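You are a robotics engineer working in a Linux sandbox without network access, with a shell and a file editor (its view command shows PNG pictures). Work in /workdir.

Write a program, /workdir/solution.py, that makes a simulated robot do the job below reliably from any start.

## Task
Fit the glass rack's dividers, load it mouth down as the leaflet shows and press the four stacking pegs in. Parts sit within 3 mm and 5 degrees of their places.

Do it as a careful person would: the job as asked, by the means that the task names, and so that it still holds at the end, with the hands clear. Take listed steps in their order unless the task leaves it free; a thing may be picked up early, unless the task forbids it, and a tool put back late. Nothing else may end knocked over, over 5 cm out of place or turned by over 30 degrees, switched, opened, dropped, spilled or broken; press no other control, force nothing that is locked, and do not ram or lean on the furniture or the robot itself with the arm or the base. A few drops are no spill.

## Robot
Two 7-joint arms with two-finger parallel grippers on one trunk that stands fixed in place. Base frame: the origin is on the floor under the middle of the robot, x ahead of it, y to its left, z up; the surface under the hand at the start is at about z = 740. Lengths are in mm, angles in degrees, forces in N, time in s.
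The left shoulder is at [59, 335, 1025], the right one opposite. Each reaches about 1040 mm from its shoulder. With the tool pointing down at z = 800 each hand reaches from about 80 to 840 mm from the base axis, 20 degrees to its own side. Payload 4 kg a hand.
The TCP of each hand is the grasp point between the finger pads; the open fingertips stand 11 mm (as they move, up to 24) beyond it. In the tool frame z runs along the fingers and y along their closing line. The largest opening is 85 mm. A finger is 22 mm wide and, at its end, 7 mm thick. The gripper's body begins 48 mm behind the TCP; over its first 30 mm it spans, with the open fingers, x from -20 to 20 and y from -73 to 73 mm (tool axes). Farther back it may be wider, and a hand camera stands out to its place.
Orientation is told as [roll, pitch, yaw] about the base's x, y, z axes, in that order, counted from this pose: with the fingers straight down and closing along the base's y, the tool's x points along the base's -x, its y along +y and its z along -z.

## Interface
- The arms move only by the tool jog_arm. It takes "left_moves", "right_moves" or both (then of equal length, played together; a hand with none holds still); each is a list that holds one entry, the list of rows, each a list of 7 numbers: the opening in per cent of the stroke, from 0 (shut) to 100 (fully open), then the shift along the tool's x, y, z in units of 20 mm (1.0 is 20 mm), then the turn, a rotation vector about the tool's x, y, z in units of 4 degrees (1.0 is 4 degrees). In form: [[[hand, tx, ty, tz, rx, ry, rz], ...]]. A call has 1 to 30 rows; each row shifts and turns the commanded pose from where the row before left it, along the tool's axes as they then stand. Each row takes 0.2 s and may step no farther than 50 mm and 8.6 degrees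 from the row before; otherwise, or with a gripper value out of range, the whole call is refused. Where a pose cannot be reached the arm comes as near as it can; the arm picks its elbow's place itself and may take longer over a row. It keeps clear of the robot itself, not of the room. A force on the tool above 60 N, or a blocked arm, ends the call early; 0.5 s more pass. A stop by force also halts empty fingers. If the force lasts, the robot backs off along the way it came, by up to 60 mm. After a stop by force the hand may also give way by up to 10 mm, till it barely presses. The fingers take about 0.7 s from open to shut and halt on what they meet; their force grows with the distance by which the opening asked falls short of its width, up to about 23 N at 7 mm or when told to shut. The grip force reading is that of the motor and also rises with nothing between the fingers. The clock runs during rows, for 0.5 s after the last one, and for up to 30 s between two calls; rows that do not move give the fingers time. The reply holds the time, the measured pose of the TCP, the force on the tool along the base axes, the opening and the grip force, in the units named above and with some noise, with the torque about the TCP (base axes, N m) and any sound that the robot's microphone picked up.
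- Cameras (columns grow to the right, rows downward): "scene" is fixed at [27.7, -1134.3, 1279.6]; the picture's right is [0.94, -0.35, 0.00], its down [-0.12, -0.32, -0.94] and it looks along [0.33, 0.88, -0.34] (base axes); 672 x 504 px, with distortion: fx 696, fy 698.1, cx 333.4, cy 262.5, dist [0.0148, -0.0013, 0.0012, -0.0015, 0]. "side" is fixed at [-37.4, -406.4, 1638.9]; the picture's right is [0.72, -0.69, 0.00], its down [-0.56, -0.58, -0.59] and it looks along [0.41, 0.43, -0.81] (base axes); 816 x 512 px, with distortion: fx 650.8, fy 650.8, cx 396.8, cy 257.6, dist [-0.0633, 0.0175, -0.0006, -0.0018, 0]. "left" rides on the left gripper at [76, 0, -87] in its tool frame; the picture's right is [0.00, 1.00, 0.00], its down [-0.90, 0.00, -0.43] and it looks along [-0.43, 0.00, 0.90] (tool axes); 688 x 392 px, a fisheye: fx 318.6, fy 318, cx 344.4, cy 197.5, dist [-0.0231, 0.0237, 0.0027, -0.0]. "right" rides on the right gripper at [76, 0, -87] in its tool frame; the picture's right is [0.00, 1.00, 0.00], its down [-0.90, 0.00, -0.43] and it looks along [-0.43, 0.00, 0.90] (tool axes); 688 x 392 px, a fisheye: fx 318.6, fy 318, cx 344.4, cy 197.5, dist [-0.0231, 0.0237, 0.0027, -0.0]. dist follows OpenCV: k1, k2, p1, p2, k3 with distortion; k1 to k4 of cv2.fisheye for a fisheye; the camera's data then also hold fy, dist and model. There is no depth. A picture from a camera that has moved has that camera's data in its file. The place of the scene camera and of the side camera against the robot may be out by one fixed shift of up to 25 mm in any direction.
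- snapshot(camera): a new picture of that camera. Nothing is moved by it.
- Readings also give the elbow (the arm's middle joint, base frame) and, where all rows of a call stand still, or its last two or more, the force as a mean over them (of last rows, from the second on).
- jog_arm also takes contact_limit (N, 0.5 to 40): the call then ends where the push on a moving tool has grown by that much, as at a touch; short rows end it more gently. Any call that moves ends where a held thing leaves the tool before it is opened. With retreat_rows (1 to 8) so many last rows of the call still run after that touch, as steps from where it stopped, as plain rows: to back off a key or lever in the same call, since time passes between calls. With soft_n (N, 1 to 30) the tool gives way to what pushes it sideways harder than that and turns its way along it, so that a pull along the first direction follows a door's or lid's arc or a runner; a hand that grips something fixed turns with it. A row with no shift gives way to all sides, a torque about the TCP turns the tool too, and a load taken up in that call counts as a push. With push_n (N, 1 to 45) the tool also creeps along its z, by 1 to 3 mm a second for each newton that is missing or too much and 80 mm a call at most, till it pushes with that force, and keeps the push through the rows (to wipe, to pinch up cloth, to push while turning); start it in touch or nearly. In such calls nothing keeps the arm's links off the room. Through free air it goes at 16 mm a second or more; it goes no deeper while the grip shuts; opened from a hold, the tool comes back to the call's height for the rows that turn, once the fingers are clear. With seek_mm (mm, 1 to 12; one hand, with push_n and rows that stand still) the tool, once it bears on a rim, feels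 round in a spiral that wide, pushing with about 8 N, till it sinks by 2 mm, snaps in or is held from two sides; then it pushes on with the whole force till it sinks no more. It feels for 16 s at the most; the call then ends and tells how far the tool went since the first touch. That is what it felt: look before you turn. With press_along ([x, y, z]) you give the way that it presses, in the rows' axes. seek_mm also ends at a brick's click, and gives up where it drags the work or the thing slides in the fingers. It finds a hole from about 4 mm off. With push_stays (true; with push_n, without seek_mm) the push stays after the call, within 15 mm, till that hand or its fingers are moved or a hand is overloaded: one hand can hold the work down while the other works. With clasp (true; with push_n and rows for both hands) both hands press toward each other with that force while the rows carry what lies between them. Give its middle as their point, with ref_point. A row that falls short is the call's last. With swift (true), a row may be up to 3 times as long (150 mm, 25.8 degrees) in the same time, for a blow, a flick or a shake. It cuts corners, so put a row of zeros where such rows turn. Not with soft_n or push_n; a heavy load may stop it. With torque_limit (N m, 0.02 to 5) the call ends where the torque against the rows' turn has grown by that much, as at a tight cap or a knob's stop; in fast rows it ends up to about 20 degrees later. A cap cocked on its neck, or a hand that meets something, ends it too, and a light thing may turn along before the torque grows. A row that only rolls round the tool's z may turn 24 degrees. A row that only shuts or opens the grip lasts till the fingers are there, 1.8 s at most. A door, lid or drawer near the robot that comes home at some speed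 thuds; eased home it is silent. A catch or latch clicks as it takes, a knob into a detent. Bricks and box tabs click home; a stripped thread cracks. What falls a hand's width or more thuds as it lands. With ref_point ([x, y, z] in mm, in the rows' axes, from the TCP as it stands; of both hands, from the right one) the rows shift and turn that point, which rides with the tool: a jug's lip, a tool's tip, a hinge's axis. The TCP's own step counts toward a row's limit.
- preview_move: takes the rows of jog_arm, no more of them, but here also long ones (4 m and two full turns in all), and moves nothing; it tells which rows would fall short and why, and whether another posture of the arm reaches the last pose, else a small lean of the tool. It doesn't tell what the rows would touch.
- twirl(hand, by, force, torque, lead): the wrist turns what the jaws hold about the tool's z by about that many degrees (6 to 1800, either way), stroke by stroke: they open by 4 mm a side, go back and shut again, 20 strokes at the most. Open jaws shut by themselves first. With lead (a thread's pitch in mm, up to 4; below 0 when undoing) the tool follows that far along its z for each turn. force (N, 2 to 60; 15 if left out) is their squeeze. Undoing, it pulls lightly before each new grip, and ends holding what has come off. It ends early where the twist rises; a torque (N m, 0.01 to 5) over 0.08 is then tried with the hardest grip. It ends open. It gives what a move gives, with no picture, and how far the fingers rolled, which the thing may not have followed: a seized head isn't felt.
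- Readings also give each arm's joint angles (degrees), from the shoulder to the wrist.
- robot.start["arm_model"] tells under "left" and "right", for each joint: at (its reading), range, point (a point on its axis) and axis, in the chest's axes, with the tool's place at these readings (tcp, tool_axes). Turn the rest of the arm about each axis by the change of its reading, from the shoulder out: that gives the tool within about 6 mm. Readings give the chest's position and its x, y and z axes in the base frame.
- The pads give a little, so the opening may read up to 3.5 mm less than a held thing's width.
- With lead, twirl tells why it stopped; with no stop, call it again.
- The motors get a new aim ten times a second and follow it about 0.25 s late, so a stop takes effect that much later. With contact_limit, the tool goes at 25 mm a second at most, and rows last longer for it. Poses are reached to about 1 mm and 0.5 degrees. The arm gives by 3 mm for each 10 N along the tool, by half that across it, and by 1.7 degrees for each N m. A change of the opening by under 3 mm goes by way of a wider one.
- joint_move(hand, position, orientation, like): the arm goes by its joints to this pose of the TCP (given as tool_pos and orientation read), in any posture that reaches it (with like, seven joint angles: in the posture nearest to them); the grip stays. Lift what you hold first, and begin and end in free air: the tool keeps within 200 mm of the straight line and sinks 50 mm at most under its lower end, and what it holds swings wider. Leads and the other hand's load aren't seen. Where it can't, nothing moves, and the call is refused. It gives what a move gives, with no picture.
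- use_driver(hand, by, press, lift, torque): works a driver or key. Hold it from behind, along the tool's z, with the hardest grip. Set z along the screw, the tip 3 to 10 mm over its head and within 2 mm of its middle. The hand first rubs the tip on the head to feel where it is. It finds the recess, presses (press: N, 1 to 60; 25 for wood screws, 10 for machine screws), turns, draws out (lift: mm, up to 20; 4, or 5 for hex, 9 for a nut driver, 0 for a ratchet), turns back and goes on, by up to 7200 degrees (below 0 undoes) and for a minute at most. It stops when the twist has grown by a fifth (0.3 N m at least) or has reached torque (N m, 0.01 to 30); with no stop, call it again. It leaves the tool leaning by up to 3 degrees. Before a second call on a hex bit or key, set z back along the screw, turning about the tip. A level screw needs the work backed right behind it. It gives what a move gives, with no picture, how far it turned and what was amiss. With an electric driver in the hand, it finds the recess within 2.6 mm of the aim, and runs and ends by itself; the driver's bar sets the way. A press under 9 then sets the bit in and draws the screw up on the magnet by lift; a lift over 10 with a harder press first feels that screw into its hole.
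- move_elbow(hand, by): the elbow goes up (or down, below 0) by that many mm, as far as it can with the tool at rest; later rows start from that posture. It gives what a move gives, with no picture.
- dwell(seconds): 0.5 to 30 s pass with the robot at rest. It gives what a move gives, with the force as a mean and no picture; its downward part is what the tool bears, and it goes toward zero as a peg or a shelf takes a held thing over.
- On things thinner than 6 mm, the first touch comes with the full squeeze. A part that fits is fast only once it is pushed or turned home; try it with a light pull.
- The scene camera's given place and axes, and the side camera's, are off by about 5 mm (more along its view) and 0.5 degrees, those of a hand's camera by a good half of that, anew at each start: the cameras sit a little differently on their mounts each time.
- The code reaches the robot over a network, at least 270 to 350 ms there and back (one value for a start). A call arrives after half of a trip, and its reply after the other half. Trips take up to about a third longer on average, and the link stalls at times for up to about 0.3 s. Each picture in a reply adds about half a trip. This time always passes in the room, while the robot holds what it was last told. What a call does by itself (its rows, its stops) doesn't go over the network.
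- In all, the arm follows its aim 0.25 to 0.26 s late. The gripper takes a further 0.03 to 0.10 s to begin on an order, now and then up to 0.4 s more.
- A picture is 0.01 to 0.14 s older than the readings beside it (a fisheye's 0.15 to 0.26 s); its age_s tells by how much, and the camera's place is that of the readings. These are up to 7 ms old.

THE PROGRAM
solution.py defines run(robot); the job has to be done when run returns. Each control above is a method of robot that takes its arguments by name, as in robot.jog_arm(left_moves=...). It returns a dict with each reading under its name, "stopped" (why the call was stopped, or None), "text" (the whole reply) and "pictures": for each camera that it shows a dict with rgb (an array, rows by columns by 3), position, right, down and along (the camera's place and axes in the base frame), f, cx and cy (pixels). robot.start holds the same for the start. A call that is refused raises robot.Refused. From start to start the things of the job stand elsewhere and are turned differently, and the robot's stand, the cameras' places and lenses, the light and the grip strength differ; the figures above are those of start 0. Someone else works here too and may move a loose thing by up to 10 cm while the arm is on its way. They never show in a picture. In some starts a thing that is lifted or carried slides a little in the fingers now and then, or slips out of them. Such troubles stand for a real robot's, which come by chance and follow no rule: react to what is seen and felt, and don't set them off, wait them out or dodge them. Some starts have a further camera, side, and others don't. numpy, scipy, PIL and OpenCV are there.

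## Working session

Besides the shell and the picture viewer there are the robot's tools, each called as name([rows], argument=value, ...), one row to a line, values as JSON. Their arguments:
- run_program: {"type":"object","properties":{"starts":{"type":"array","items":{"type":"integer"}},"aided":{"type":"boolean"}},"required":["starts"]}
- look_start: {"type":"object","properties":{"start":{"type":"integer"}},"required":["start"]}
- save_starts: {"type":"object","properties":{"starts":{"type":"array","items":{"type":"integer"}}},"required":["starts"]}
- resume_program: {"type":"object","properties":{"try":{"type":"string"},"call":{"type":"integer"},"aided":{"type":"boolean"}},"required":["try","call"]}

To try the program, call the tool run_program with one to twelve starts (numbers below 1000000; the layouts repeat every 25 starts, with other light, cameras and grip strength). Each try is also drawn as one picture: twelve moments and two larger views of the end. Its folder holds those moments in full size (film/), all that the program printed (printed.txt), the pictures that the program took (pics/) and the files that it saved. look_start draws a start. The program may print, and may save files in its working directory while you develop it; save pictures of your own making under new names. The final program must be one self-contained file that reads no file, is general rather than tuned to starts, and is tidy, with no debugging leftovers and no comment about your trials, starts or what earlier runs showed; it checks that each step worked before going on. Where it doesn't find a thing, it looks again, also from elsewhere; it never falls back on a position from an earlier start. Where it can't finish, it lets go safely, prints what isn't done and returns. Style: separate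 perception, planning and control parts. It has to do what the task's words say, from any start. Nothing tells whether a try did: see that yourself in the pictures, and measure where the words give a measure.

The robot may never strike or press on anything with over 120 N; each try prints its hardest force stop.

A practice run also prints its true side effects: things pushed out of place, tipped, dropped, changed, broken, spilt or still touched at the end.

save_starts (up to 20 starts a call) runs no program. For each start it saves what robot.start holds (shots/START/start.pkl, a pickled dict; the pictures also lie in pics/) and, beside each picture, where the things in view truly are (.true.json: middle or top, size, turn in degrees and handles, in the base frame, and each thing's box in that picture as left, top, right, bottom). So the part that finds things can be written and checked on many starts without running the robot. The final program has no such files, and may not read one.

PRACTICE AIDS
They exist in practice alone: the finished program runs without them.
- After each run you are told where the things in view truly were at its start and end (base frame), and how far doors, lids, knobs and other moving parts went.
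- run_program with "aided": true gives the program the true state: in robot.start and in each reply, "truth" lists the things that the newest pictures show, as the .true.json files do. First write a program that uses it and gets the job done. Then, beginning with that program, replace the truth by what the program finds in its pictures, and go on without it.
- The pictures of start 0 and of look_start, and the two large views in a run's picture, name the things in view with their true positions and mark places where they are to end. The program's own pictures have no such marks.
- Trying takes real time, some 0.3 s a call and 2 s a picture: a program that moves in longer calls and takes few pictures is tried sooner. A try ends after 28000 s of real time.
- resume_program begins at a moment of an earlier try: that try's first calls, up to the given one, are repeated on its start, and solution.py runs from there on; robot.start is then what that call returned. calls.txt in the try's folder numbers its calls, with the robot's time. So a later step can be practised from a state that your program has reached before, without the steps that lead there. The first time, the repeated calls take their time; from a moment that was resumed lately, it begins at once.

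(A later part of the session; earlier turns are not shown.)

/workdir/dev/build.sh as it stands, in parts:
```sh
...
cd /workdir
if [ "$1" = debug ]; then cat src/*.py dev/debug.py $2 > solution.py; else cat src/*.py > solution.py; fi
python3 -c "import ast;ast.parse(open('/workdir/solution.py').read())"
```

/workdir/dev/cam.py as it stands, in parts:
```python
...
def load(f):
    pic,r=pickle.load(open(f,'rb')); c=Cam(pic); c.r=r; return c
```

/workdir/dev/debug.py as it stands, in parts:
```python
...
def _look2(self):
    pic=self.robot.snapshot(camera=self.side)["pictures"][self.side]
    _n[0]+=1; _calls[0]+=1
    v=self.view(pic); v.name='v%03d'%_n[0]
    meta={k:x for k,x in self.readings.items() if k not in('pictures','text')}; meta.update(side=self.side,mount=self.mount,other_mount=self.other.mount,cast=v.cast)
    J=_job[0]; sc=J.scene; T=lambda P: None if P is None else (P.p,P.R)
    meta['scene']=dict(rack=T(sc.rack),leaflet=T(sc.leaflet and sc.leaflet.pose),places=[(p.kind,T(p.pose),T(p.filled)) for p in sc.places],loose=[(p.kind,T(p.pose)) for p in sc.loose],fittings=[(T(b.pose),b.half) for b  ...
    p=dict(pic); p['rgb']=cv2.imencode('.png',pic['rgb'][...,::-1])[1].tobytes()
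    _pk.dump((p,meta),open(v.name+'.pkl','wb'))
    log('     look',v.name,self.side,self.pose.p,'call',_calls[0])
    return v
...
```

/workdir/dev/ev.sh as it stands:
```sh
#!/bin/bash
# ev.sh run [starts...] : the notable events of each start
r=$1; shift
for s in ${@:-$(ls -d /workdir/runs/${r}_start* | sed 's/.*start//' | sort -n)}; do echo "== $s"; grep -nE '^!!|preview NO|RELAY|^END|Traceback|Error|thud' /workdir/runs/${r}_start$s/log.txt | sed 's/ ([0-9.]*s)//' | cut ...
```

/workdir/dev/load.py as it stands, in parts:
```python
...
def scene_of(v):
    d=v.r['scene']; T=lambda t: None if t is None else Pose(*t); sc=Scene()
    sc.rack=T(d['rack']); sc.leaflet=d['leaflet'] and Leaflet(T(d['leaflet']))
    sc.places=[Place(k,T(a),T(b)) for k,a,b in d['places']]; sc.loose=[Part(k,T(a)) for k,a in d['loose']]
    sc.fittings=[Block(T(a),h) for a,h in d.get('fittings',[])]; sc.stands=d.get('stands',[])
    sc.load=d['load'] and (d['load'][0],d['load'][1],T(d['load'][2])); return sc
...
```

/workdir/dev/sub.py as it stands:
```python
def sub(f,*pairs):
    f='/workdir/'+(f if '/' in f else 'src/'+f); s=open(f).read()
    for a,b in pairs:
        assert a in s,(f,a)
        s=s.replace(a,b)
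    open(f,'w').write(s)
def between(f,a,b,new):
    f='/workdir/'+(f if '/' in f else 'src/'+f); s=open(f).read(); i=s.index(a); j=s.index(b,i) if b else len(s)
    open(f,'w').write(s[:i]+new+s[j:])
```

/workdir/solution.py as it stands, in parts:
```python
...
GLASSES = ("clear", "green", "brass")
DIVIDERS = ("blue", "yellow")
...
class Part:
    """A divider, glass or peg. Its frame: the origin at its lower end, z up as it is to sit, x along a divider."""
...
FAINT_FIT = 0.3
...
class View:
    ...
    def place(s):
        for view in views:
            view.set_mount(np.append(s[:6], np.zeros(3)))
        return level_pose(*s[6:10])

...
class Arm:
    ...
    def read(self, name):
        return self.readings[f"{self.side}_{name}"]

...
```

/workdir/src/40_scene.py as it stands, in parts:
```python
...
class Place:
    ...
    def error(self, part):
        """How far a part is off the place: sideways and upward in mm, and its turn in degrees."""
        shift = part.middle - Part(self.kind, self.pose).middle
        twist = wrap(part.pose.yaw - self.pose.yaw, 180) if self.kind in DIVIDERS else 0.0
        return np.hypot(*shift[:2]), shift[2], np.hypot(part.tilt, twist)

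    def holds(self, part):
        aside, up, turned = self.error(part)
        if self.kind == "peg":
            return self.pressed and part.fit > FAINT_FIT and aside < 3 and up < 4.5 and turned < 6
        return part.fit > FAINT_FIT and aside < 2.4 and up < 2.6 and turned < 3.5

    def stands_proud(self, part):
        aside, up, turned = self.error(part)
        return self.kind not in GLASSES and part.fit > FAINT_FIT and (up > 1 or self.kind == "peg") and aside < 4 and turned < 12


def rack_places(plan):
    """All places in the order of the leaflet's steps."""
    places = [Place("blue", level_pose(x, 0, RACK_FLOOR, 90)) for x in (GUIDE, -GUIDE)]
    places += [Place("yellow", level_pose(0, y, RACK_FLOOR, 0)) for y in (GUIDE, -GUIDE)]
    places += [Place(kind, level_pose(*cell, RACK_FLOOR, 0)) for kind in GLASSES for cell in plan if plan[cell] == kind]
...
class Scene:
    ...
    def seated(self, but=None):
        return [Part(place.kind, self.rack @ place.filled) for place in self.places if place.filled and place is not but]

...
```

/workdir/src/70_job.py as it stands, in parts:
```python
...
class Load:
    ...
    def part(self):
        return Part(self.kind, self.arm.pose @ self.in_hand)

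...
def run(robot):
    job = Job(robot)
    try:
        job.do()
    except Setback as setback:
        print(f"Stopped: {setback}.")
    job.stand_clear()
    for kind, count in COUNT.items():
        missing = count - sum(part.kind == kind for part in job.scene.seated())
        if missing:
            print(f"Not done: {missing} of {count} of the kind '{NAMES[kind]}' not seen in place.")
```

```bash
cd /workdir; cat > /tmp/e.py <<'EOF'
exec(open('/workdir/dev/sub.py').read())
sub('40_scene.py',('''    def stands_proud(self, part):
        aside, up, turned = self.error(part)
        return self.kind not in GLASSES and part.fit > FAINT_FIT and (up > 1 or self.kind == "peg") and aside < 4 and turned < 12
''','''    def stands_proud(self, part):
        aside, up, turned = self.error(part)
        entered = part.fit > FAINT_FIT and aside < 4 and turned < 12
        return entered and (self.kind == "peg" or (self.kind in DIVIDERS and up > 1))

    @property
    def done(self):
        return bool(self.filled) and self.holds(Part(self.kind, self.filled, 1.0))
'''))
sub('70_job.py',('missing = count - sum(part.kind == kind for part in job.scene.seated())','missing = count - sum(place.kind == kind and place.done for place in job.scene.places)'))
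sub('dev/debug.py',('stands=list(sc.stands),','stands=list(sc.stands),trays=[T(t) for t in sc.trays],'))
sub('dev/load.py',("sc.stands=d.get('stands',[])","sc.stands=d.get('stands',[]); sc.trays=[T(t) for t in d.get('trays',[])]"))
EOF
python3 /tmp/e.py; dev/build.sh debug; python3 -m pyflakes solution.py 2>/dev/null | head; rm -rf /tmp/src_013; cp -r src /tmp/src_013; df -h /workdir | tail -1
```

```text
/dev/vda        252G  4.3G   77G   6% /
```

run_program(starts=[75,76,77,78,79,80,81,82,83,84,85,86])

```text
start 75: the program ran to its end; ended at 918 s after 539 calls; force stops 0; side effects: none; picture: runs/013_start75/film.png
truly, at the start (base frame, mm): 
truly, at the end (base frame, mm): glass rack middle [418.0, -8.0, 770.0], turned -6.0 degrees; blue divider middle [422.0, 25.0, 773.0], turned -6.0 degrees; yellow divider middle [386.0, -4.0, 773.0], turned -96.0 degrees; blue divider middle [415.0, -41.0, 773.0], turned -6.0 degrees; yellow divider middle [451.0, -12.0, 773.0], turned -96.0 degrees; brass measure middle [477.0, -82.0, 784.0], turned 83.0 degrees; brass measure middle [346.0, -67.0, 784.0], turned 84.0 degrees; brass measure middle [412.0, -74.0, 784.0], turned 84.0 degrees; green beaker middle [418.0, -8.0, 787.0], turned 84.0 degrees; green beaker middle [484.0, -15.0, 787.0], turned 84.0 degrees; green beaker middle [353.0, -1.0, 787.0], turned 84.0 degrees; tasting glass middle [426.0, 58.0, 790.0], turned 100.0 degrees; tasting glass middle [492.0, 51.0, 790.0], turned 84.0 degrees; tasting glass middle [360.0, 64.0, 790.0], turned 99.0 degrees; stacking peg middle [514.0, -127.0, 816.0], turned -126.0 degrees; stacking peg middle [323.0, 111.0, 815.0], turned -77.0 degrees

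start 76: the program ran to its end; ended at 792 s after 499 calls; force stops 0; side effects: none; picture: runs/013_start76/film.png
truly, at the start (base frame, mm): glass rack middle [560.0, 0.0, 770.0], turned -90.0 degrees; blue divider middle [681.0, 310.0, 771.0], turned -91.0 degrees; yellow divider middle [626.0, 311.0, 771.0], turned -91.0 degrees; blue divider middle [571.0, 312.0, 771.0], turned -91.0 degrees; yellow divider middle [516.0, 313.0, 771.0], turned -91.0 degrees; brass measure middle [647.0, -197.0, 782.0], turned 89.0 degrees; brass measure middle [545.0, -361.0, 782.0], turned 89.0 degrees; brass measure middle [446.0, -276.0, 782.0], turned 89.0 degrees; green beaker middle [646.0, -280.0, 785.0], turned 89.0 degrees; green beaker middle [547.0, -195.0, 785.0], turned 89.0 degrees; green beaker middle [445.0, -359.0, 785.0], turned 89.0 degrees; tasting glass middle [447.0, -193.0, 788.0], turned 89.0 degrees; tasting glass middle [546.0, -278.0, 788.0], turned 89.0 degrees; tasting glass middle [645.0, -363.0, 788.0], turned 89.0 degrees; stacking peg middle [796.0, 342.0, 767.0], turned 168.0 degrees; stacking peg middle [510.0, 476.0, 767.0], turned -174.0 degrees
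truly, at the end (base frame, mm): glass rack middle [559.0, 1.0, 770.0], turned -90.0 degrees; blue divider middle [527.0, 1.0, 773.0], turned -90.0 degrees; yellow divider middle [560.0, 33.0, 773.0], turned -180.0 degrees; blue divider middle [593.0, 1.0, 773.0], turned -90.0 degrees; yellow divider middle [560.0, -32.0, 773.0], turned -180.0 degrees; brass measure middle [494.0, 66.0, 784.0], turned 89.0 degrees; brass measure middle [493.0, -66.0, 784.0], turned 89.0 degrees; brass measure middle [493.0, 1.0, 784.0], turned 89.0 degrees; green beaker middle [560.0, 0.0, 787.0], turned 74.0 degrees; green beaker middle [559.0, 66.0, 787.0], turned 74.0 degrees; green beaker middle [560.0, -66.0, 787.0], turned 90.0 degrees; tasting glass middle [626.0, 1.0, 790.0], turned 89.0 degrees; tasting glass middle [625.0, -65.0, 790.0], turned 74.0 degrees; tasting glass middle [626.0, 66.0, 790.0], turned 89.0 degrees; stacking peg middle [668.0, -107.0, 815.0], turned 123.0 degrees; stacking peg middle [668.0, 109.0, 815.0], turned -173.0 degrees

start 77: the program ran to its end; ended at 935 s after 539 calls; force stops 0; side effects: none; picture: runs/013_start77/film.png
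truly, at the start (base frame, mm): 
truly, at the end (base frame, mm): glass rack middle [515.0, 23.0, 770.0], turned -89.0 degrees; blue divider middle [483.0, 22.0, 773.0], turned -89.0 degrees; yellow divider middle [516.0, 56.0, 773.0], turned -179.0 degrees; blue divider middle [549.0, 23.0, 773.0], turned -89.0 degrees; yellow divider middle [516.0, -10.0, 773.0], turned 1.0 degrees; brass measure middle [449.0, 87.0, 784.0], turned 90.0 degrees; brass measure middle [450.0, -44.0, 784.0], turned 121.0 degrees; brass measure middle [449.0, 21.0, 784.0], turned 91.0 degrees; green beaker middle [514.0, 88.0, 787.0], turned 60.0 degrees; green beaker middle [517.0, -44.0, 787.0], turned 120.0 degrees; green beaker middle [515.0, 22.0, 787.0], turned 91.0 degrees; tasting glass middle [582.0, -42.0, 790.0], turned 90.0 degrees; tasting glass middle [581.0, 24.0, 790.0], turned 30.0 degrees; tasting glass middle [581.0, 90.0, 790.0], turned 91.0 degrees; stacking peg middle [622.0, 132.0, 814.0], turned -153.0 degrees; stacking peg middle [408.0, -86.0, 814.0], turned -37.0 degrees

start 78: the program ran to its end; ended at 426 s after 243 calls; force stops 0; side effects: none; picture: runs/013_start78/film.png
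truly, at the start (base frame, mm): 
truly, at the end (base frame, mm): glass rack middle [459.0, 53.0, 770.0], turned -90.0 degrees; blue divider middle [427.0, 54.0, 773.0], turned -90.0 degrees; yellow divider middle [460.0, 86.0, 773.0], turned 180.0 degrees; blue divider middle [493.0, 53.0, 773.0], turned -90.0 degrees; yellow divider middle [460.0, 20.0, 773.0], turned 180.0 degrees; brass measure middle [550.0, -153.0, 782.0], turned 88.0 degrees; brass measure middle [443.0, -315.0, 782.0], turned 88.0 degrees; brass measure middle [347.0, -228.0, 782.0], turned 88.0 degrees; green beaker middle [547.0, -236.0, 785.0], turned 88.0 degrees; green beaker middle [450.0, -149.0, 785.0], turned 88.0 degrees; green beaker middle [343.0, -311.0, 785.0], turned 88.0 degrees; tasting glass middle [350.0, -145.0, 788.0], turned 88.0 degrees; tasting glass middle [526.0, 120.0, 790.0], turned 27.0 degrees; tasting glass middle [526.0, 53.0, 790.0], turned 87.0 degrees; stacking peg middle [314.0, 364.0, 771.0], turned 6.0 degrees; stacking peg middle [395.0, 361.0, 771.0], turned 176.0 degrees
Stopped: no tasting glass was found where a hand can take it.
Not done: 1 of 3 of the kind 'tasting glass' not seen in place.
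Not done: 3 of 3 of the kind 'green beaker' not seen in place.
Not done: 3 of 3 of the kind 'brass measure' not seen in place.
Not done: 4 of 4 of the kind 'stacking peg' not seen in place.

start 79: the program ran to its end; ended at 911 s after 562 calls; force stops 0; side effects: none; picture: runs/013_start79/film.png
truly, at the start (base frame, mm): glass rack middle [567.0, -98.0, 770.0], turned -80.0 degrees; blue divider middle [680.0, 195.0, 771.0], turned -90.0 degrees; yellow divider middle [625.0, 195.0, 771.0], turned -90.0 degrees; blue divider middle [570.0, 195.0, 771.0], turned -90.0 degrees; yellow divider middle [515.0, 195.0, 771.0], turned -90.0 degrees; brass measure middle [655.0, -312.0, 782.0], turned 90.0 degrees; brass measure middle [555.0, -478.0, 782.0], turned 90.0 degrees; brass measure middle [455.0, -395.0, 782.0], turned 90.0 degrees; green beaker middle [655.0, -395.0, 785.0], turned 90.0 degrees; green beaker middle [555.0, -312.0, 785.0], turned 90.0 degrees; green beaker middle [455.0, -478.0, 785.0], turned 90.0 degrees; tasting glass middle [455.0, -312.0, 788.0], turned 90.0 degrees; tasting glass middle [555.0, -395.0, 788.0], turned 90.0 degrees; tasting glass middle [655.0, -478.0, 788.0], turned 90.0 degrees; stacking peg middle [762.0, 201.0, 749.0], turned 83.0 degrees; stacking peg middle [388.0, 18.0, 767.0], turned 75.0 degrees
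truly, at the end (base frame, mm): glass rack middle [566.0, -101.0, 770.0], turned -80.0 degrees; blue divider middle [598.0, -95.0, 773.0], turned -80.0 degrees; yellow divider middle [559.0, -68.0, 773.0], turned -170.0 degrees; blue divider middle [533.0, -106.0, 773.0], turned -80.0 degrees; yellow divider middle [571.0, -134.0, 773.0], turned -170.0 degrees; brass measure middle [501.0, -111.0, 784.0], turned 85.0 degrees; brass measure middle [512.0, -178.0, 784.0], turned 100.0 degrees; brass measure middle [490.0, -47.0, 784.0], turned 55.0 degrees; green beaker middle [566.0, -101.0, 787.0], turned 85.0 degrees; green beaker middle [555.0, -36.0, 787.0], turned 55.0 degrees; green beaker middle [578.0, -166.0, 787.0], turned 85.0 degrees; tasting glass middle [620.0, -24.0, 790.0], turned 84.0 degrees; tasting glass middle [632.0, -89.0, 790.0], turned 85.0 degrees; tasting glass middle [642.0, -154.0, 790.0], turned 84.0 degrees; stacking peg middle [478.0, -226.0, 815.0], turned 59.0 degrees; stacking peg middle [654.0, 24.0, 815.0], turned 87.0 degrees

start 80: the program ran to its end; ended at 905 s after 543 calls; force stops 0; side effects: none; picture: runs/013_start80/film.png
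truly, at the start (base frame, mm): 
truly, at the end (base frame, mm): glass rack middle [565.0, -54.0, 770.0], turned -91.0 degrees; blue divider middle [533.0, -54.0, 773.0], turned -91.0 degrees; yellow divider middle [566.0, -22.0, 773.0], turned -1.0 degrees; blue divider middle [599.0, -55.0, 773.0], turned -91.0 degrees; yellow divider middle [565.0, -87.0, 773.0], turned 179.0 degrees; brass measure middle [500.0, 12.0, 784.0], turned 88.0 degrees; brass measure middle [498.0, -120.0, 784.0], turned 88.0 degrees; brass measure middle [499.0, -54.0, 784.0], turned 88.0 degrees; green beaker middle [566.0, -54.0, 787.0], turned 88.0 degrees; green beaker middle [566.0, 12.0, 787.0], turned 73.0 degrees; green beaker middle [564.0, -120.0, 787.0], turned 88.0 degrees; tasting glass middle [632.0, 11.0, 790.0], turned 88.0 degrees; tasting glass middle [631.0, -121.0, 790.0], turned 88.0 degrees; tasting glass middle [631.0, -54.0, 790.0], turned 58.0 degrees; stacking peg middle [674.0, 53.0, 814.0], turned 82.0 degrees; stacking peg middle [672.0, -164.0, 815.0], turned 117.0 degrees

start 81: the program ran to its end; ended at 786 s after 487 calls; force stops 0; side effects: none; picture: runs/013_start81/film.png
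truly, at the start (base frame, mm): 
truly, at the end (base frame, mm): glass rack middle [520.0, 40.0, 770.0], turned -91.0 degrees; blue divider middle [487.0, 41.0, 773.0], turned -91.0 degrees; yellow divider middle [520.0, 7.0, 773.0], turned -1.0 degrees; blue divider middle [553.0, 40.0, 773.0], turned -91.0 degrees; yellow divider middle [521.0, 73.0, 773.0], turned 0.0 degrees; brass measure middle [455.0, 107.0, 784.0], turned 90.0 degrees; brass measure middle [453.0, -26.0, 784.0], turned 90.0 degrees; brass measure middle [454.0, 40.0, 784.0], turned 90.0 degrees; green beaker middle [519.0, 40.0, 787.0], turned 89.0 degrees; green beaker middle [521.0, 107.0, 787.0], turned 89.0 degrees; green beaker middle [519.0, -26.0, 787.0], turned 29.0 degrees; tasting glass middle [587.0, 40.0, 790.0], turned 89.0 degrees; tasting glass middle [585.0, -26.0, 790.0], turned 90.0 degrees; tasting glass middle [586.0, 106.0, 790.0], turned 89.0 degrees; stacking peg middle [626.0, -69.0, 815.0], turned -162.0 degrees; stacking peg middle [411.0, -66.0, 815.0], turned -59.0 degrees

start 82: the program ran to its end; ended at 801 s after 510 calls; force stops 0; side effects: none; picture: runs/013_start82/film.png
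truly, at the start (base frame, mm): 
truly, at the end (base frame, mm): glass rack middle [431.0, -47.0, 770.0], turned -79.0 degrees; blue divider middle [399.0, -53.0, 773.0], turned -79.0 degrees; yellow divider middle [424.0, -14.0, 773.0], turned -169.0 degrees; blue divider middle [464.0, -40.0, 773.0], turned -79.0 degrees; yellow divider middle [438.0, -79.0, 773.0], turned -169.0 degrees; brass measure middle [353.0, 4.0, 784.0], turned 56.0 degrees; brass measure middle [380.0, -125.0, 784.0], turned 86.0 degrees; brass measure middle [367.0, -60.0, 784.0], turned 86.0 degrees; green beaker middle [433.0, -47.0, 787.0], turned 86.0 degrees; green beaker middle [419.0, 17.0, 787.0], turned 86.0 degrees; green beaker middle [445.0, -112.0, 787.0], turned 116.0 degrees; tasting glass middle [484.0, 31.0, 790.0], turned 86.0 degrees; tasting glass middle [497.0, -33.0, 790.0], turned 56.0 degrees; tasting glass middle [509.0, -99.0, 790.0], turned 86.0 degrees; stacking peg middle [305.0, 38.0, 815.0], turned -50.0 degrees; stacking peg middle [347.0, -173.0, 815.0], turned -102.0 degrees

start 83: the program ran to its end; ended at 840 s after 502 calls; force stops 0; side effects: none; picture: runs/013_start83/film.png
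truly, at the start (base frame, mm): 
truly, at the end (base frame, mm): glass rack middle [462.0, 95.0, 770.0], turned 79.0 degrees; blue divider middle [430.0, 101.0, 773.0], turned -101.0 degrees; yellow divider middle [468.0, 127.0, 773.0], turned -11.0 degrees; blue divider middle [494.0, 89.0, 773.0], turned -101.0 degrees; yellow divider middle [456.0, 63.0, 773.0], turned -11.0 degrees; brass measure middle [527.0, 83.0, 784.0], turned 94.0 degrees; brass measure middle [514.0, 17.0, 784.0], turned 94.0 degrees; brass measure middle [539.0, 146.0, 784.0], turned 79.0 degrees; green beaker middle [462.0, 96.0, 787.0], turned 94.0 degrees; green beaker middle [475.0, 159.0, 787.0], turned 95.0 degrees; green beaker middle [450.0, 29.0, 787.0], turned 94.0 degrees; tasting glass middle [410.0, 173.0, 790.0], turned 95.0 degrees; tasting glass middle [398.0, 108.0, 790.0], turned 94.0 degrees; tasting glass middle [385.0, 42.0, 790.0], turned 20.0 degrees; stacking peg middle [335.0, 10.0, 815.0], turned 158.0 degrees; stacking peg middle [376.0, 222.0, 815.0], turned 28.0 degrees

start 84: the program ran to its end; ended at 884 s after 531 calls; force stops 0; side effects: none; picture: runs/013_start84/film.png
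truly, at the start (base frame, mm): 
truly, at the end (base frame, mm): glass rack middle [523.0, 63.0, 770.0], turned -89.0 degrees; blue divider middle [490.0, 63.0, 773.0], turned -89.0 degrees; yellow divider middle [522.0, 96.0, 773.0], turned 1.0 degrees; blue divider middle [556.0, 64.0, 773.0], turned -89.0 degrees; yellow divider middle [524.0, 30.0, 773.0], turned -179.0 degrees; brass measure middle [456.0, 127.0, 784.0], turned 91.0 degrees; brass measure middle [458.0, -3.0, 784.0], turned 91.0 degrees; brass measure middle [456.0, 62.0, 784.0], turned 91.0 degrees; green beaker middle [522.0, 63.0, 787.0], turned 91.0 degrees; green beaker middle [522.0, 129.0, 787.0], turned 91.0 degrees; green beaker middle [524.0, -2.0, 787.0], turned 76.0 degrees; tasting glass middle [590.0, 64.0, 790.0], turned 91.0 degrees; tasting glass middle [590.0, -1.0, 790.0], turned 77.0 degrees; tasting glass middle [589.0, 131.0, 790.0], turned 16.0 degrees; stacking peg middle [633.0, -43.0, 815.0], turned -63.0 degrees; stacking peg middle [413.0, 169.0, 815.0], turned -167.0 degrees

start 85: the program ran to its end; ended at 993 s after 570 calls; force stops 0; side effects: none; picture: runs/013_start85/film.png
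truly, at the start (base frame, mm): 
truly, at the end (base frame, mm): glass rack middle [506.0, -4.0, 770.0], turned -98.0 degrees; blue divider middle [474.0, 1.0, 773.0], turned -98.0 degrees; yellow divider middle [512.0, 29.0, 773.0], turned -8.0 degrees; blue divider middle [539.0, -9.0, 773.0], turned -98.0 degrees; yellow divider middle [502.0, -37.0, 773.0], turned -8.0 degrees; brass measure middle [450.0, 71.0, 784.0], turned 112.0 degrees; brass measure middle [431.0, -61.0, 784.0], turned 96.0 degrees; brass measure middle [440.0, 5.0, 784.0], turned 36.0 degrees; green beaker middle [506.0, -4.0, 787.0], turned 96.0 degrees; green beaker middle [517.0, 62.0, 787.0], turned 66.0 degrees; green beaker middle [498.0, -70.0, 787.0], turned 96.0 degrees; tasting glass middle [581.0, 52.0, 790.0], turned 96.0 degrees; tasting glass middle [572.0, -14.0, 790.0], turned 96.0 degrees; tasting glass middle [562.0, -79.0, 790.0], turned 66.0 degrees; stacking peg middle [598.0, -126.0, 814.0], turned -101.0 degrees; stacking peg middle [384.0, -95.0, 815.0], turned -170.0 degrees

start 86: the program ran to its end; ended at 1065 s after 633 calls; force stops 0; side effects: none; picture: runs/013_start86/film.png
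truly, at the start (base frame, mm): glass rack middle [517.0, 15.0, 770.0], turned 91.0 degrees; blue divider middle [686.0, 298.0, 771.0], turned -91.0 degrees; yellow divider middle [631.0, 299.0, 771.0], turned -91.0 degrees; blue divider middle [576.0, 300.0, 771.0], turned -91.0 degrees; yellow divider middle [521.0, 300.0, 771.0], turned -91.0 degrees; brass measure middle [656.0, -208.0, 782.0], turned 89.0 degrees; brass measure middle [554.0, -373.0, 782.0], turned 89.0 degrees; brass measure middle [455.0, -289.0, 782.0], turned 89.0 degrees; green beaker middle [655.0, -291.0, 785.0], turned 89.0 degrees; green beaker middle [556.0, -207.0, 785.0], turned 89.0 degrees; green beaker middle [454.0, -372.0, 785.0], turned 89.0 degrees; tasting glass middle [456.0, -206.0, 788.0], turned 89.0 degrees; tasting glass middle [555.0, -290.0, 788.0], turned 89.0 degrees; tasting glass middle [654.0, -374.0, 788.0], turned 89.0 degrees; stacking peg middle [492.0, 272.0, 771.0], turned 72.0 degrees; stacking peg middle [718.0, 359.0, 771.0], turned -89.0 degrees
truly, at the end (base frame, mm): glass rack middle [515.0, 13.0, 770.0], turned 92.0 degrees; blue divider middle [483.0, 12.0, 773.0], turned -88.0 degrees; yellow divider middle [515.0, 46.0, 773.0], turned -178.0 degrees; blue divider middle [549.0, 14.0, 773.0], turned -88.0 degrees; yellow divider middle [517.0, -20.0, 773.0], turned -179.0 degrees; brass measure middle [554.0, -290.0, 767.0], turned 149.0 degrees; brass measure middle [581.0, 15.0, 784.0], turned 91.0 degrees; brass measure middle [579.0, 81.0, 784.0], turned 92.0 degrees; green beaker middle [516.0, 12.0, 787.0], turned 122.0 degrees; green beaker middle [514.0, 79.0, 787.0], turned 93.0 degrees; green beaker middle [518.0, -53.0, 787.0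], turned 91.0 degrees; tasting glass middle [447.0, 77.0, 790.0], turned 91.0 degrees; tasting glass middle [449.0, 11.0, 790.0], turned 31.0 degrees; tasting glass middle [451.0, -54.0, 790.0], turned 91.0 degrees; stacking peg middle [492.0, 272.0, 771.0], turned 72.0 degrees; stacking peg middle [718.0, 359.0, 771.0], turned -89.0 degrees
Stopped: the left hand did not get where it was sent.
Not done: 1 of 3 of the kind 'brass measure' not seen in place.
Not done: 4 of 4 of the kind 'stacking peg' not seen in place.
```

```bash
cd /workdir; N=400 dev/ev.sh 013 75 76 77 79 80 81 82 83 84 85 | grep -v "no route" | cut -c1-150; grep -h "MEASURE peg" runs/013_start*/log.txt | awk '{print $0}' | sed 's/.*err//' | cut -c1-50 | head -0; grep -A14 "HELD peg" runs/013_start75/log.txt | head -0; grep -n -B7 -A3 snap runs/013_start75/log.txt | cut -c1-230 | head -60
```

```text
== 75
171:!! SETBACK in put_in : the tasting glass slipped out of the fingers
176:!! FOUND clear [ 308.3 -206.6  788. ] tilt 0 fit 0.64
593:END 17
== 76
551:END 17
== 77
44:!! LOST peg [336.1   0.8 749.8]
45:!! FOUND clear [ 406.4 -164.4  788.1] tilt 0 fit 0.82
55:!! FOUND peg [490.3 530.2 767.5] tilt 0 fit 0.76
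587:!! untwist right -> [ 444.9 -442.5 1030. ] [-63.  30. -72.  92.  29.  79. 168.]
588:END 17
== 79
2:!! untwist right -> [ 444.6 -450.5 1030.3] [-64.  30. -72.  92.  29.  80. 169.]
530:!! untwist left -> [ 445.6  416.2 1030. ] [-62.  32. -78.  93.  31.  80. 161.]
613:END 17
== 80
90:!! untwist left -> [ 445.4  432.2 1029.6] [-62.  29. -72.  92.  28.  79. 166.]
207:!! LOST clear [ 555.5 -337.7  788.4]
208:!! FOUND clear [ 516.2 -307.3  788.1] tilt 0 fit 0.71
209:!! SETBACK in fetch : the tasting glass is no longer under the hand
221:!! SETBACK in put_in : the tasting glass slipped out of the fingers
223:!! untwist left -> [ 444.6  431.4 1029.8] [-64.  37. -84.  93.  37.  85. 157.]
225:!! untwist right -> [ 445.  -468.3 1030.2] [-66.  34. -77.  91.  33.  82. 167.]
266:!! FOUND clear [ 517.  -308.   787.9] tilt 0 fit 0.72
601:END 17
== 81
542:END 17
== 82
96:!! SETBACK in put_in : the blue divider met something on its way in
567:END 17
== 83
3:!! untwist left -> [ 445.7  449.9 1030.1] [-63.  30. -71.  91.  29.  80. 169.]
551:END 17
== 84
204:!! LOST clear [ 555.8 -245.2  788.3]
205:!! FOUND clear [ 586.1 -270.5  787.8] tilt 0 fit 0.78
206:!! SETBACK in fetch : the tasting glass is no longer under the hand
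587:END 17
== 85
2:!! untwist right -> [ 445.2 -450.1 1029.8] [-63.  30. -72.  92.  29.  80. 168.]
344:!! SETBACK in post_lookout : the left hand did not get where it was sent
436:!! SETBACK in post_lookout : the right hand did not get where it was sent
442:RELAY PLAN left peg at [711.3 228.5 749.6] tilt 92 cost 148.3 skew 0 open 25 tool [702.9 234.5 772.2] [-13.6 -28.4 184. ] end [ 502.4 -211.6  776.
483:!! untwist right -> [ 445.2 -452.  1029.8] [-66.  41. -88.  92.  41.  87. 156.]
513:!! SETBACK in fetch : the right hand did not get where it was sent
544:!! SETBACK in post_lookout : the right hand did not get where it was sent
626:END 17
458-  slid 6.4 (0.3s)
459-     #430 l t734.5 n2 [ 495.5 -143.2  855.8] e [-1.3 -1.3 -0. ] [ 36. -46.  39.] F [-0.2  0.  -0.3] w 19.2    
460-     #431 l t735.8 n2 [ 497.2 -141.7  855.8] e [-0.4 -0.6 -0. ] [ 36. -46.  39.] F [ 0.7 -0.2  0.2] w 19.2    
461-     #432 l t737.4 n3 [ 497.  -140.6  851.9] e [-0.1  0.9  6.1] [ 36. -47.  39.] F [0.3 0.1 0.7] w 19.2  {'contact_limit': 4.0} stopped in row 3 (left hand): the force on the tool changed by as much as was asked; the commanded
462-     #433 l t739.4 n6 [ 497.9 -140.2  851.3] e [ 0.9  0.4 23.5] [ 36. -47.  39.] F [2.  1.2 2.3] w 19.2  {'contact_limit': 19.3} stopped in row 5 (left hand): the force on the tool changed by as much as was asked; the commande
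463-     #434 l t740.7 n2 [ 497.8 -140.4  851.4] e [-0.1 -0.2  0.1] [ 36. -47.  39.] F [0.5 0.2 2.6] w 19.2    
464-     #435 l t751.2 n3 [ 500.5 -138.8  843.4] e [ 2.6  1.5 -7.9] [ 36. -46.  39.] F [ 0.8 -0.8  1.2] w 18.6  {'push_n': 12.0, 'seek_mm': 4.0} stopped in row 3 (left hand): it sank and bears again, or is held from two sides; the
465:     #436 l t753.1 n6 [ 499.8 -138.8  839.3] e [-0.7  0.  19.6] [ 36. -46.  39.] F [ 1.3 -2.6 -2.1] w 18.6  {'contact_limit': 18.8} stopped in row 5 (left hand): the force on the tool changed by as much as was asked; the comma
466-     #437 l t754.5 n2 [ 500.8 -137.   839.5] e [1.  1.8 0.2] [ 36. -46.  39.] F [ 0.5 -1.3 -5.2] w 18.6    
467-     #438 l t755.7 n2 [ 501.1 -135.7  841. ] e [0.3 1.3 1.5] [ 35. -46.  40.] F [ 0.9 -1.3 -5.5] w 18.6    
468-     #439 l t757.6 n2 [ 501.  -135.6  840.9] e [0.2 1.4 1.4] [ 35. -46.  39.] F [-0.6 -0.7  0.2] w 29.2    
--
492-     look v108 right [ 421.3 -291.4  922.5] call 463
493-  rack [417.9  -8.1] 83.68 share 0.75 (0.0s)
494-  INHAND peg [-17.5   0.4  43.8] ax[ 50  -1 -86] yaw146.0 fit 0.57 (0.2s)
495-  slid 1.1 (0.4s)
496-     #464 l t798.6 n2 [ 305.1 -104.9  851.3] e [-0.1  1.2  0.4] [ 11.  28. -21.] F [ 0.1 -0.1 -0.8] w 18.9    
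497-     #465 l t799.9 n2 [ 305.5 -106.4  850.3] e [ 0.2  0.5 -0.3] [ 11.  28. -21.] F [ 0.5  0.9 -0.6] w 18.9    
498-     #466 l t801.4 n3 [ 305.2 -107.7  847.2] e [ 0.1 -1.3  6.1] [ 11.  28. -21.] F [ 0.  -0.2 -0.5] w 18.9  {'contact_limit': 4.0} stopped in row 3 (left hand): the force on the tool changed by as much as was asked; the comman
499:     #467 l t803.8 n7 [ 305.7 -106.7  834.4] e [ 0.5  1.  12.3] [ 11.  28. -22.] F [-0.1  0.   0.7] w 18.9  {'contact_limit': 20.5} stopped in row 7 (left hand): the force on the tool changed by as much as was asked; the comma
500-     #468 l t805.3 n2 [ 305.8 -106.7  834.4] e [0.1 0.  0. ] [ 11.  28. -22.] F [-0.3  0.1  0.5] w 30.4    
501-     #469 l t808.0 n9 [ 307.  -106.2  923.6] e [ 1.3  0.5 -0.8] [ 11.  28. -22.] F [-0.6  0.1 -0.1] w 30.4    
502-     look v109 left [ 307.  -106.2  923.6] call 470
--
524-  INHAND peg [ 0.8  0.2 47.6] ax[   3    0 -100] yaw164.9 fit 0.65 (0.3s)
525-  slid 2.4 (0.5s)
526-     #491 l t841.1 n2 [538.9  86.2 852.1] e [-0.3 -1.5  0.3] [ 0.  1. -6.] F [-0.2 -0.1  0.8] w 18.9    
527-     #492 l t842.4 n2 [539.5  87.  852.1] e [ 0.1 -1.6  0.5] [ 0.  1. -6.] F [-0.1  0.4  0.9] w 18.9    
528-     #493 l t843.7 n2 [539.   88.2 852.1] e [-0.2 -0.4  0.6] [ 0.  2. -6.] F [ 0.1 -0.6 -1. ] w 18.9    
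529-     #494 l t845.0 n2 [539.1  89.  850.8] e [-0.2  1.1 -0.6] [-0.  2. -6.] F [-0.1 -0.1 -0.8] w 18.9    
530-     #495 l t846.6 n3 [539.1  87.7 843. ] e [-0.2  0.7  0.8] [-0.  1. -6.] F [ 1.3 -0.4 -2.3] w 18.9  {'contact_limit': 4.0} stopped in row 3 (left hand): the force on the tool changed by as much as was asked; the commanded po
531:     #496 l t848.8 n7 [538.4  87.5 836. ] e [-0.7 -0.2 19.6] [ 0.  1. -6.] F [-0.5  0.2  1.4] w 18.9  {'contact_limit': 22.3} stopped in row 7 (left hand): the force on the tool changed by as much as was asked; the commanded p
532-     #497 l t850.3 n2 [539.5  87.1 836.1] e [ 1.1 -0.4  0.1] [ 0.  1. -6.] F [-0.1  0.6 -0.6] w 30.7    
533-     #498 l t853.1 n9 [539.6  86.4 925.5] e [ 0.8 -0.9 -0.5] [ 0.  1. -6.] F [0.2 0.5 0.5] w 30.7    
534-     look v115 left [539.6  86.4 925.5] call 499
--
554-  INHAND peg [ 1.5  0.1 48.4] ax[   1    0 -100] yaw-180.0 fit 0.68 (0.1s)
555-  slid 2.1 (0.2s)
556-     #518 l t882.2 n2 [323.  110.1 853.2] e [-1.2 -0.7  0.6] [ 0.  0. -6.] F [ 0.2 -0.1 -0.2] w 19.0    
557-     #519 l t883.5 n2 [325.2 111.9 852.3] e [ 0.2  0.8 -0. ] [ 0.  1. -6.] F [0.2 0.9 0.1] w 19.0    
558-     #520 l t884.8 n2 [324.1 110.7 853.2] e [0.  0.4 0.6] [-0.  1. -7.] F [0.2 0.3 0.2] w 19.0    
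559-     #521 l t886.1 n2 [324.4 111.1 852.4] e [0.2 0.6 0.1] [ 1.  1. -6.] F [-0.6 -0.5  0.1] w 19.0    
560-     #522 l t887.7 n3 [324.5 110.6 843.1] e [0.4 0.2 0.5] [ 0.  1. -6.] F [-0.4 -1.2 -2.4] w 19.0  {'contact_limit': 4.0} stopped in row 3 (left hand): the force on the tool changed by as much as was asked; the commanded pose 
561:     #523 l t889.5 n7 [324.3 110.4 836.4] e [-0.2 -0.2 20. ] [ 0.  1. -6.] F [-0.3  0.4  0.9] w 19.0  {'contact_limit': 22.4} stopped in row 5 (left hand): the force on the tool changed by as much as was asked; the commanded p
562-     #524 l t891.0 n2 [324.3 110.3 836.4] e [ 0.  -0.1  0. ] [ 0.  1. -6.] F [ 0.4 -0.2  0.5] w 30.6    
563-     #525 l t893.6 n9 [325.3 110.3 923.5] e [ 1.  -0.1 -2.9] [ 0.  1. -6.] F [0.2 0.1 0. ] w 30.6    
564-     look v121 left [325.3 110.3 923.5] call 526
```

```bash
cd /workdir; N=40 dev/ev.sh 013 78 86 | grep -v "no route" | cut -c1-190
```

```text
== 78
3:!! untwist left -> [ 445.3  450.2 1029.7] [-63.  30. -71.  92.  29.  80. 169.]
90:!! untwist left -> [ 444.9  468.3 1029.9] [ -65.   54. -103.   90.   53.  100.  147.]
226:!! SETBACK in choose_fetch : no tasting glass was found where a hand can take it
229:!! untwist left -> [ 445.4  468.1 1030.4] [ -66.   51. -100.   90.   50.   97.  150.]
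231:!! untwist right -> [ 445.3 -431.8 1030.3] [-62.  29. -72.  93.  28.  79. 166.]
232:!! SETBACK in choose_fetch : no tasting glass was found where a hand can take it
233:!! untwist left -> [ 445.2  468.4 1030.3] [-66.  50. -99.  90.  50.  96. 150.]
234:!! untwist right -> [ 445.1 -432.4 1030.1] [-62.  29. -72.  93.  28.  79. 166.]
235:!! SETBACK in choose_fetch : no tasting glass was found where a hand can take it
236:!! untwist left -> [ 445.2  467.9 1030.5] [-66.  50. -98.  90.  49.  96. 151.]
237:!! untwist right -> [ 445.1 -432.4 1030.1] [-62.  29. -72.  93.  28.  79. 166.]
238:!! SETBACK in choose_fetch : no tasting glass was found where a hand can take it
239:!! untwist left -> [ 445.2  468.3 1030.2] [-67.  49. -97.  90.  48.  95. 152.]
240:!! untwist right -> [ 445.1 -432.4 1030.1] [-62.  29. -72.  93.  28.  79. 166.]
241:!! SETBACK in choose_fetch : no tasting glass was found where a hand can take it
242:!! untwist left -> [ 445.2  468.2 1030.5] [-67.  48. -96.  90.  48.  94. 152.]
243:!! untwist right -> [ 445.1 -432.4 1030.1] [-62.  29. -72.  93.  28.  79. 166.]
244:!! SETBACK in choose_fetch : no tasting glass was found where a hand can take it
245:!! untwist left -> [ 445.3  468.  1030.2] [-67.  47. -95.  90.  47.  94. 153.]
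246:!! untwist right -> [ 445.1 -432.4 1030.1] [-62.  29. -72.  93.  28.  79. 166.]
247:!! SETBACK in choose_fetch : no tasting glass was found where a hand can take it
248:!! untwist left -> [ 445.1  468.2 1030.4] [-67.  47. -94.  90.  46.  93. 154.]
249:!! untwist right -> [ 445.1 -432.4 1030.1] [-62.  29. -72.  93.  28.  79. 166.]
250:!! SETBACK in choose_fetch : no tasting glass was found where a hand can take it
251:!! untwist left -> [ 445.3  468.2 1030.1] [-67.  46. -94.  90.  46.  92. 154.]
252:!! untwist right -> [ 445.1 -432.4 1030.1] [-62.  29. -72.  93.  28.  79. 166.]
253:!! SETBACK in choose_fetch : no tasting glass was found where a hand can take it
254:!! untwist left -> [ 445.4  467.6 1030.3] [-67.  46. -93.  90.  45.  92. 155.]
255:!! untwist right -> [ 445.1 -432.4 1030.1] [-62.  29. -72.  93.  28.  79. 166.]
256:!! SETBACK in choose_fetch : no tasting glass was found where a hand can take it
257:!! untwist left -> [ 445.3  468.1 1030.2] [-67.  45. -92.  90.  45.  91. 155.]
258:!! untwist right -> [ 445.1 -432.4 1030.1] [-62.  29. -72.  93.  28.  79. 166.]
259:!! SETBACK in choose_fetch : no tasting glass was found where a hand can take it
260:END 6
== 86
340:!! SETBACK in put_in : the brass measure slipped out of the fingers
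403:!! FOUND brass [ 658.5 -208.7  781.9] tilt 0 fit 0.99
415:!! SETBACK in put_in : the brass measure slipped out of the fingers
420:!! FOUND brass [682.  -88.8 762.9] tilt 92 fit 0.83
422:RELAY PLAN right brass at [682.  -88.8 762.9] tilt 92 cost 70.1 skew 0 open 66 tool [694.7 -79.2 771.7] [ -6.7 -18.6  30.1] end [ 563.3 -220.5  776.3] [-11.5  -6.6 -6
443:RELAY PLAN right brass at [ 555.5 -206.9  767.2] tilt 92 cost 46.5 skew 0 open 66 tool [ 562.4 -224.   776.3] [  9.  -12.1 -60.2] end [ 564.6 -222.8  776.6] [  1.5   
464:RELAY PLAN right brass at [ 555.5 -206.9  767.2] tilt 92 cost 42.8 skew 0 open 66 tool [ 547.6 -220.5  776.3] [ -11.5    6.6 -120. ] end [ 547.6 -220.5  776.3] [ -11.
468:!! LOST brass [ 555.5 -206.9  767.2]
469:!! FOUND brass [ 602.7 -237.3  767.3] tilt 92 fit 0.89
470:!! SETBACK in fetch : the brass measure or its neighbours are not where they were
473:!! untwist left -> [ 445.3  454.5 1029.8] [-66.  38. -84.  91.  37.  85. 160.]
475:!! untwist right -> [ 445.  -445.2 1030. ] [-63.  30. -72.  92.  29.  80. 168.]
477:RELAY PLAN right brass at [ 602.7 -237.3  767.3] tilt 92 cost 52.1 skew 0 open 66 tool [ 590.3 -251.1  776.2] [  -6.4  -13.8 -124.4] end [ 543.2 -304.6  776.6] [  -6.
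498:!! untwist left -> [ 445.3  454.9 1029.5] [-66.  37. -83.  91.  37.  85. 161.]
500:!! untwist right -> [ 445.4 -445.1 1029.9] [-65.  37. -84.  92.  37.  85. 159.]
502:RELAY PLAN right brass at [ 555.5 -206.9  767.2] tilt 92 cost 46.8 skew 0 open 66 tool [ 545.  -225.   776.2] [  14.5   -8.4 -120. ] end [ 545.  -225.   776.2] [  14.
506:!! SETBACK in fetch : the brass measure or its neighbours are not where they were
509:!! untwist left -> [ 445.1  454.4 1030.3] [-66.  37. -83.  91.  37.  85. 161.]
511:!! untwist right -> [ 445.  -445.9 1029.8] [-66.  36. -83.  92.  37.  84. 160.]
513:!! SETBACK in post_lookout : the left hand did not get where it was sent
515:!! untwist left -> [ 445.2  454.2 1029.7] [ -65.   51. -100.   91.   50.   97.  147.]
516:!! untwist right -> [ 445.  -445.6 1029.9] [-66.  36. -83.  92.  36.  84. 160.]
518:RELAY PLAN right brass at [ 542.8 -200.9  767. ] tilt 91 cost 55.1 skew 0 open 66 tool [ 530.5 -217.8  776. ] [   6.7  -20.6 -117.4] end [ 445.  -224.2  776.6] [  14.
539:!! untwist left -> [ 444.8  454.6 1030.2] [ -65.   50. -100.   91.   50.   96.  148.]
541:!! untwist right -> [ 444.8 -445.5 1030.2] [-65.  46. -95.  92.  46.  92. 150.]
546:RELAY PLAN right brass at [ 455.4 -206.1  767.5] tilt 92 cost 61.5 skew 0 open 66 tool [ 446.3 -221.9  777. ] [   1.5   -0.9 -120. ] end [ 561.5 -307.2  776.6] [  9. 
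568:!! untwist left -> [ 445.1  454.7 1029.4] [-65.  49. -98.  91.  48.  95. 149.]
570:!! untwist right -> [ 444.9 -445.2 1030. ] [-66.  42. -91.  92.  42.  89. 154.]
572:RELAY PLAN right brass at [ 554.6 -290.   767.5] tilt 92 cost 59.1 skew 0 open 66 tool [ 544.2 -308.1  776.5] [  14.5   -8.4 -120. ] end [ 543.1 -391.1  776.1] [  14.
592:!! untwist left -> [ 444.5  453.9 1029.6] [-66.  48. -97.  92.  48.  94. 149.]
594:!! untwist right -> [ 444.6 -445.8 1030.3] [-66.  42. -90.  92.  42.  88. 154.]
596:RELAY PLAN right brass at [ 455.4 -206.1  767.5] tilt 92 cost 56.7 skew 0 open 66 tool [ 446.3 -221.9  777. ] [   1.5   -0.9 -120. ] end [ 437.1 -206.1  777. ] [   0.
616:!! untwist left -> [ 444.7  454.6 1030.2] [-66.  47. -96.  91.  47.  94. 151.]
```

```bash
cd /workdir; grep -h "MEASURE peg" runs/013_start75/log.txt | cut -c1-120; for s in 76 77 79 80 81 82 83 84 85; do grep -h "MEASURE peg" runs/013_start$s/log.txt | sed 's/.*err//; s/fit.*//' | tr -d '\n'; echo; done; sed -n 452,457p runs/013_start75/log.txt | cut -c1-200;  grep -B3 "did not get" runs/013_start8[56]/log.txt | cut -c20-260
```

```text
MEASURE peg [-108. -108.] err [0.7 2.6 0.8] fit 0.90 d [ 0.7 -0.3  2.6] (0.1s)
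MEASURE peg [-108.  108.] err [0.7 1.  0.9] fit 0.95 d [-0.4 -0.5  1. ] (0.1s)
MEASURE peg [ 108. -108.] err [0.8 1.  0.4] fit 0.96 d [-0.2 -0.7  1. ] (0.1s)
MEASURE peg [108. 108.] err [0.6 1.2 0.5] fit 0.99 d [-0.3 -0.5  1.2] (0.1s)
MEASURE peg [108. 108.] err [0.6 1.2 1.1] fit 0.87 d [ 0.1 -0.6  1.2] (0.1s)
MEASURE peg [ 108. -108.] err [ 1.3 -0.1  0.7] fit 0.99 d [ 0.  -1.3 -0.1] (0.1s)
MEASURE peg [-108.  108.] err [0.4 0.6 0.6] fit 0.76 d [-0.4  0.   0.6] (0.0s)
MEASURE peg [-108. -108.] err [0.7 1.8 1.7] fit 0.99 d [ 0.2 -0.6  1.8] (0.1s)
 [0.6 1.1 0.6]  [1.  1.1 0.5]  [0.5 1.  0.2]  [0.8 1.2 0.5]  [1.1 0.6 1. ]  [0.8 0.2 0.9]  [0.1 2.5 0.7]  [0.8 2.7 1.6] 
 [0.9 6.2 1.6]  [1.2 5.5 1.5]  [0.2 1.4 0.6]  [0.6 1.3 0.4]  [0.2 1.5 0.7]  [0.8 0.2 0.1]  [0.6 0.7 1.6]  [0.9 0.  1. ]  [0.3 1.2 0.5]  [0.5 0.8 0.4] 
 [1.5 0.9 1.6]  [0.5 1.3 0.3]  [0.4 0.5 0. ]  [0.4 0.8 0.4]  [0.6 0.4 0.5]  [0.5 1.  0.3]  [0.2 1.3 0.5]  [0.2 1.2 1. ] 
 [0.4 0.9 0.1]  [0.1 1.4 0.5]  [0.7 0.3 0.5]  [0.6 0.1 0.2]  [0.4 0.4 1. ]  [ 0.8 -0.3  0.8]  [0.6 0.7 0.3]  [0.2 1.6 0.4] 
 [0.7 1.3 0.6]  [0.5 0.9 0.3]  [0.7 0.6 0.5]  [0.9 0.5 0.3]  [0.8 0.9 1. ]  [0.5 0.6 1.5]  [0.4 1.6 0.6]  [0.4 2.3 0.9] 
 [0.5 1.5 0.4]  [0.7 1.2 0.7]  [0.7 1.2 0.2]  [0.6 1.4 0.4]  [0.3 1.7 0.3]  [0.9 0.7 0.5]  [0.4 2.8 0.4]  [0.5 1.6 1.1] 
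 [0.4 1.7 0.1]  [0.5 1.  0.4]  [0.5 1.6 0.3]  [0.6 1.6 0.8]  [0.3 1.3 0.4]  [0.6 2.  1.3]  [0.8 0.8 0.4]  [0.6 0.8 0.1] 
 [0.6 0.2 0.4]  [1.  0.6 0.6]  [0.7 0.6 0.2]  [0.9 0.9 0.6]  [0.7 0.9 0.2]  [0.9 1.  0.2]  [0.9 0.8 1.3]  [0.1 1.3 0.8] 
 [0.9 1.1 0.4]  [0.5 1.2 0.5]  [1.  1.  0.6]  [0.6 0.2 0.2]  [0.8 1.  1.2]  [0.3 0.9 0.7]  [0.1 1.5 0.3]  [0.5 0.7 1.5] 
     #425 r t723.9 n11 [ 504.8 -348.2  936.7] e [-2.6  2.  -1.7] [ 48.   5. -22.] F [-0.3  0.1  0.3] w 85.1    
     #427 l t731.7 n27 [ 495.9 -142.8  861.9] e [-0.8 -1.1 -0.2] [ 37. -47.  38.] F [ 0.4 -0.5 -0.4] w 19.2    
     look v101 left [ 495.9 -142.8  861.9] call 428
     look v102 right [ 504.9 -348.   936.6] call 429
  rack [418.3  -8.6] 83.60 share 0.73 (0.0s)
  INHAND peg [32.7  1.4 45.5] ax[-85  -2 -52] yaw-1.0 fit 0.73 (0.1s)
g.txt-  rack [506.1  -5.7] -8.86 share 0.98 (0.0s)
g.txt-MEASURE green [  0. -66.] err [ 1.  -0.1  0.3] fit 0.81 d [ 0.9 -0.5 -0.1] (0.1s)
g.txt-     #325 l t557.5 n9 [447.6 294.2 956.1] e [1.3 3.9 5.5] [-48.   5.  22.] F [-0.1  0.8  0. ] w 85.3    
g.txt:!! SETBACK in post_lookout : the left hand did not get where it was sent

g.txt-     #405 r t696.4 n20 [629.8  79.8 901.1] e [ 1.8 -0.7  2.6] [41.  7. 10.] F [-0.6 -0.4  0. ] w 85.3    
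g.txt-!! no route left [702.9 234.5 772.2] [-13.6 -28.4   4. ] -> [577.4 278.4 806.8] [ 26. -15.  60.] (0.0s)
g.txt-     #407 r t701.6 n18 [ 421.2 -424.5  880.6] e [-5.9  0.8  2.2] [ 47. -12. -42.] F [-0.4 -0.3 -0.6] w 85.3    
g.txt:!! SETBACK in post_lookout : the right hand did not get where it was sent

g.txt-     #480 l t854.4 n10 [407.2 336.2 940.5] e [-2.8 -2.6  2.1] [-48.   6.  22.] F [-0.5 -0.8  0.3] w 85.3    
g.txt-PLAN right peg at [342.3 -38.2 767.5] tilt 0 cost 0.1 skew 0 open 40 tool [342.3 -38.2 789.3] [ -0.   0. -45.] end [414.8 118.2 835.7] [  0.   -0.  -37.9] (0.5s)
g.txt-     #483 r t859.4 n16 [342.6 -41.6 885.5] e [ 0.3 -3.3  6.1] [  0.   0. -45.] F [-0.3 -0.2  0. ] w 40.5    
g.txt:!! SETBACK in fetch : the right hand did not get where it was sent

g.txt-  rack [506.4  -3.4] -8.17 share 0.88 (0.0s)
g.txt-MEASURE peg [-108.  108.] err [0.5 1.2 0.5] fit 0.95 d [0.5 0.  1.2] (0.1s)
g.txt-     #510 r t897.9 n15 [ 384.4 -320.   939.4] e [ 5.  -4.4  1. ] [ 48.   6. -22.] F [-0.3  0.5 -0.3] w 84.9    
g.txt:!! SETBACK in post_lookout : the right hand did not get where it was sent

g.txt-     #491 r t805.4 n22 [ 445.  -445.9 1029.8] e [-0.  -0.4 -0.2] [-0. -0. -0.] F [ 0.6  0.1 -0.2] w 66.1    
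g.txt-!! untwist right -> [ 445.  -445.9 1029.8] [-66.  36. -83.  92.  37.  84. 160.] (0.0s)
g.txt-     #494 l t817.0 n21 [ 358.  -181.7  928.8] e [-3.2  2.1 -5.3] [-29. -39.  82.] F [ 0.2 -0.8  0.1] w 85.0    
g.txt:!! SETBACK in post_lookout : the left hand did not get where it was sent
```

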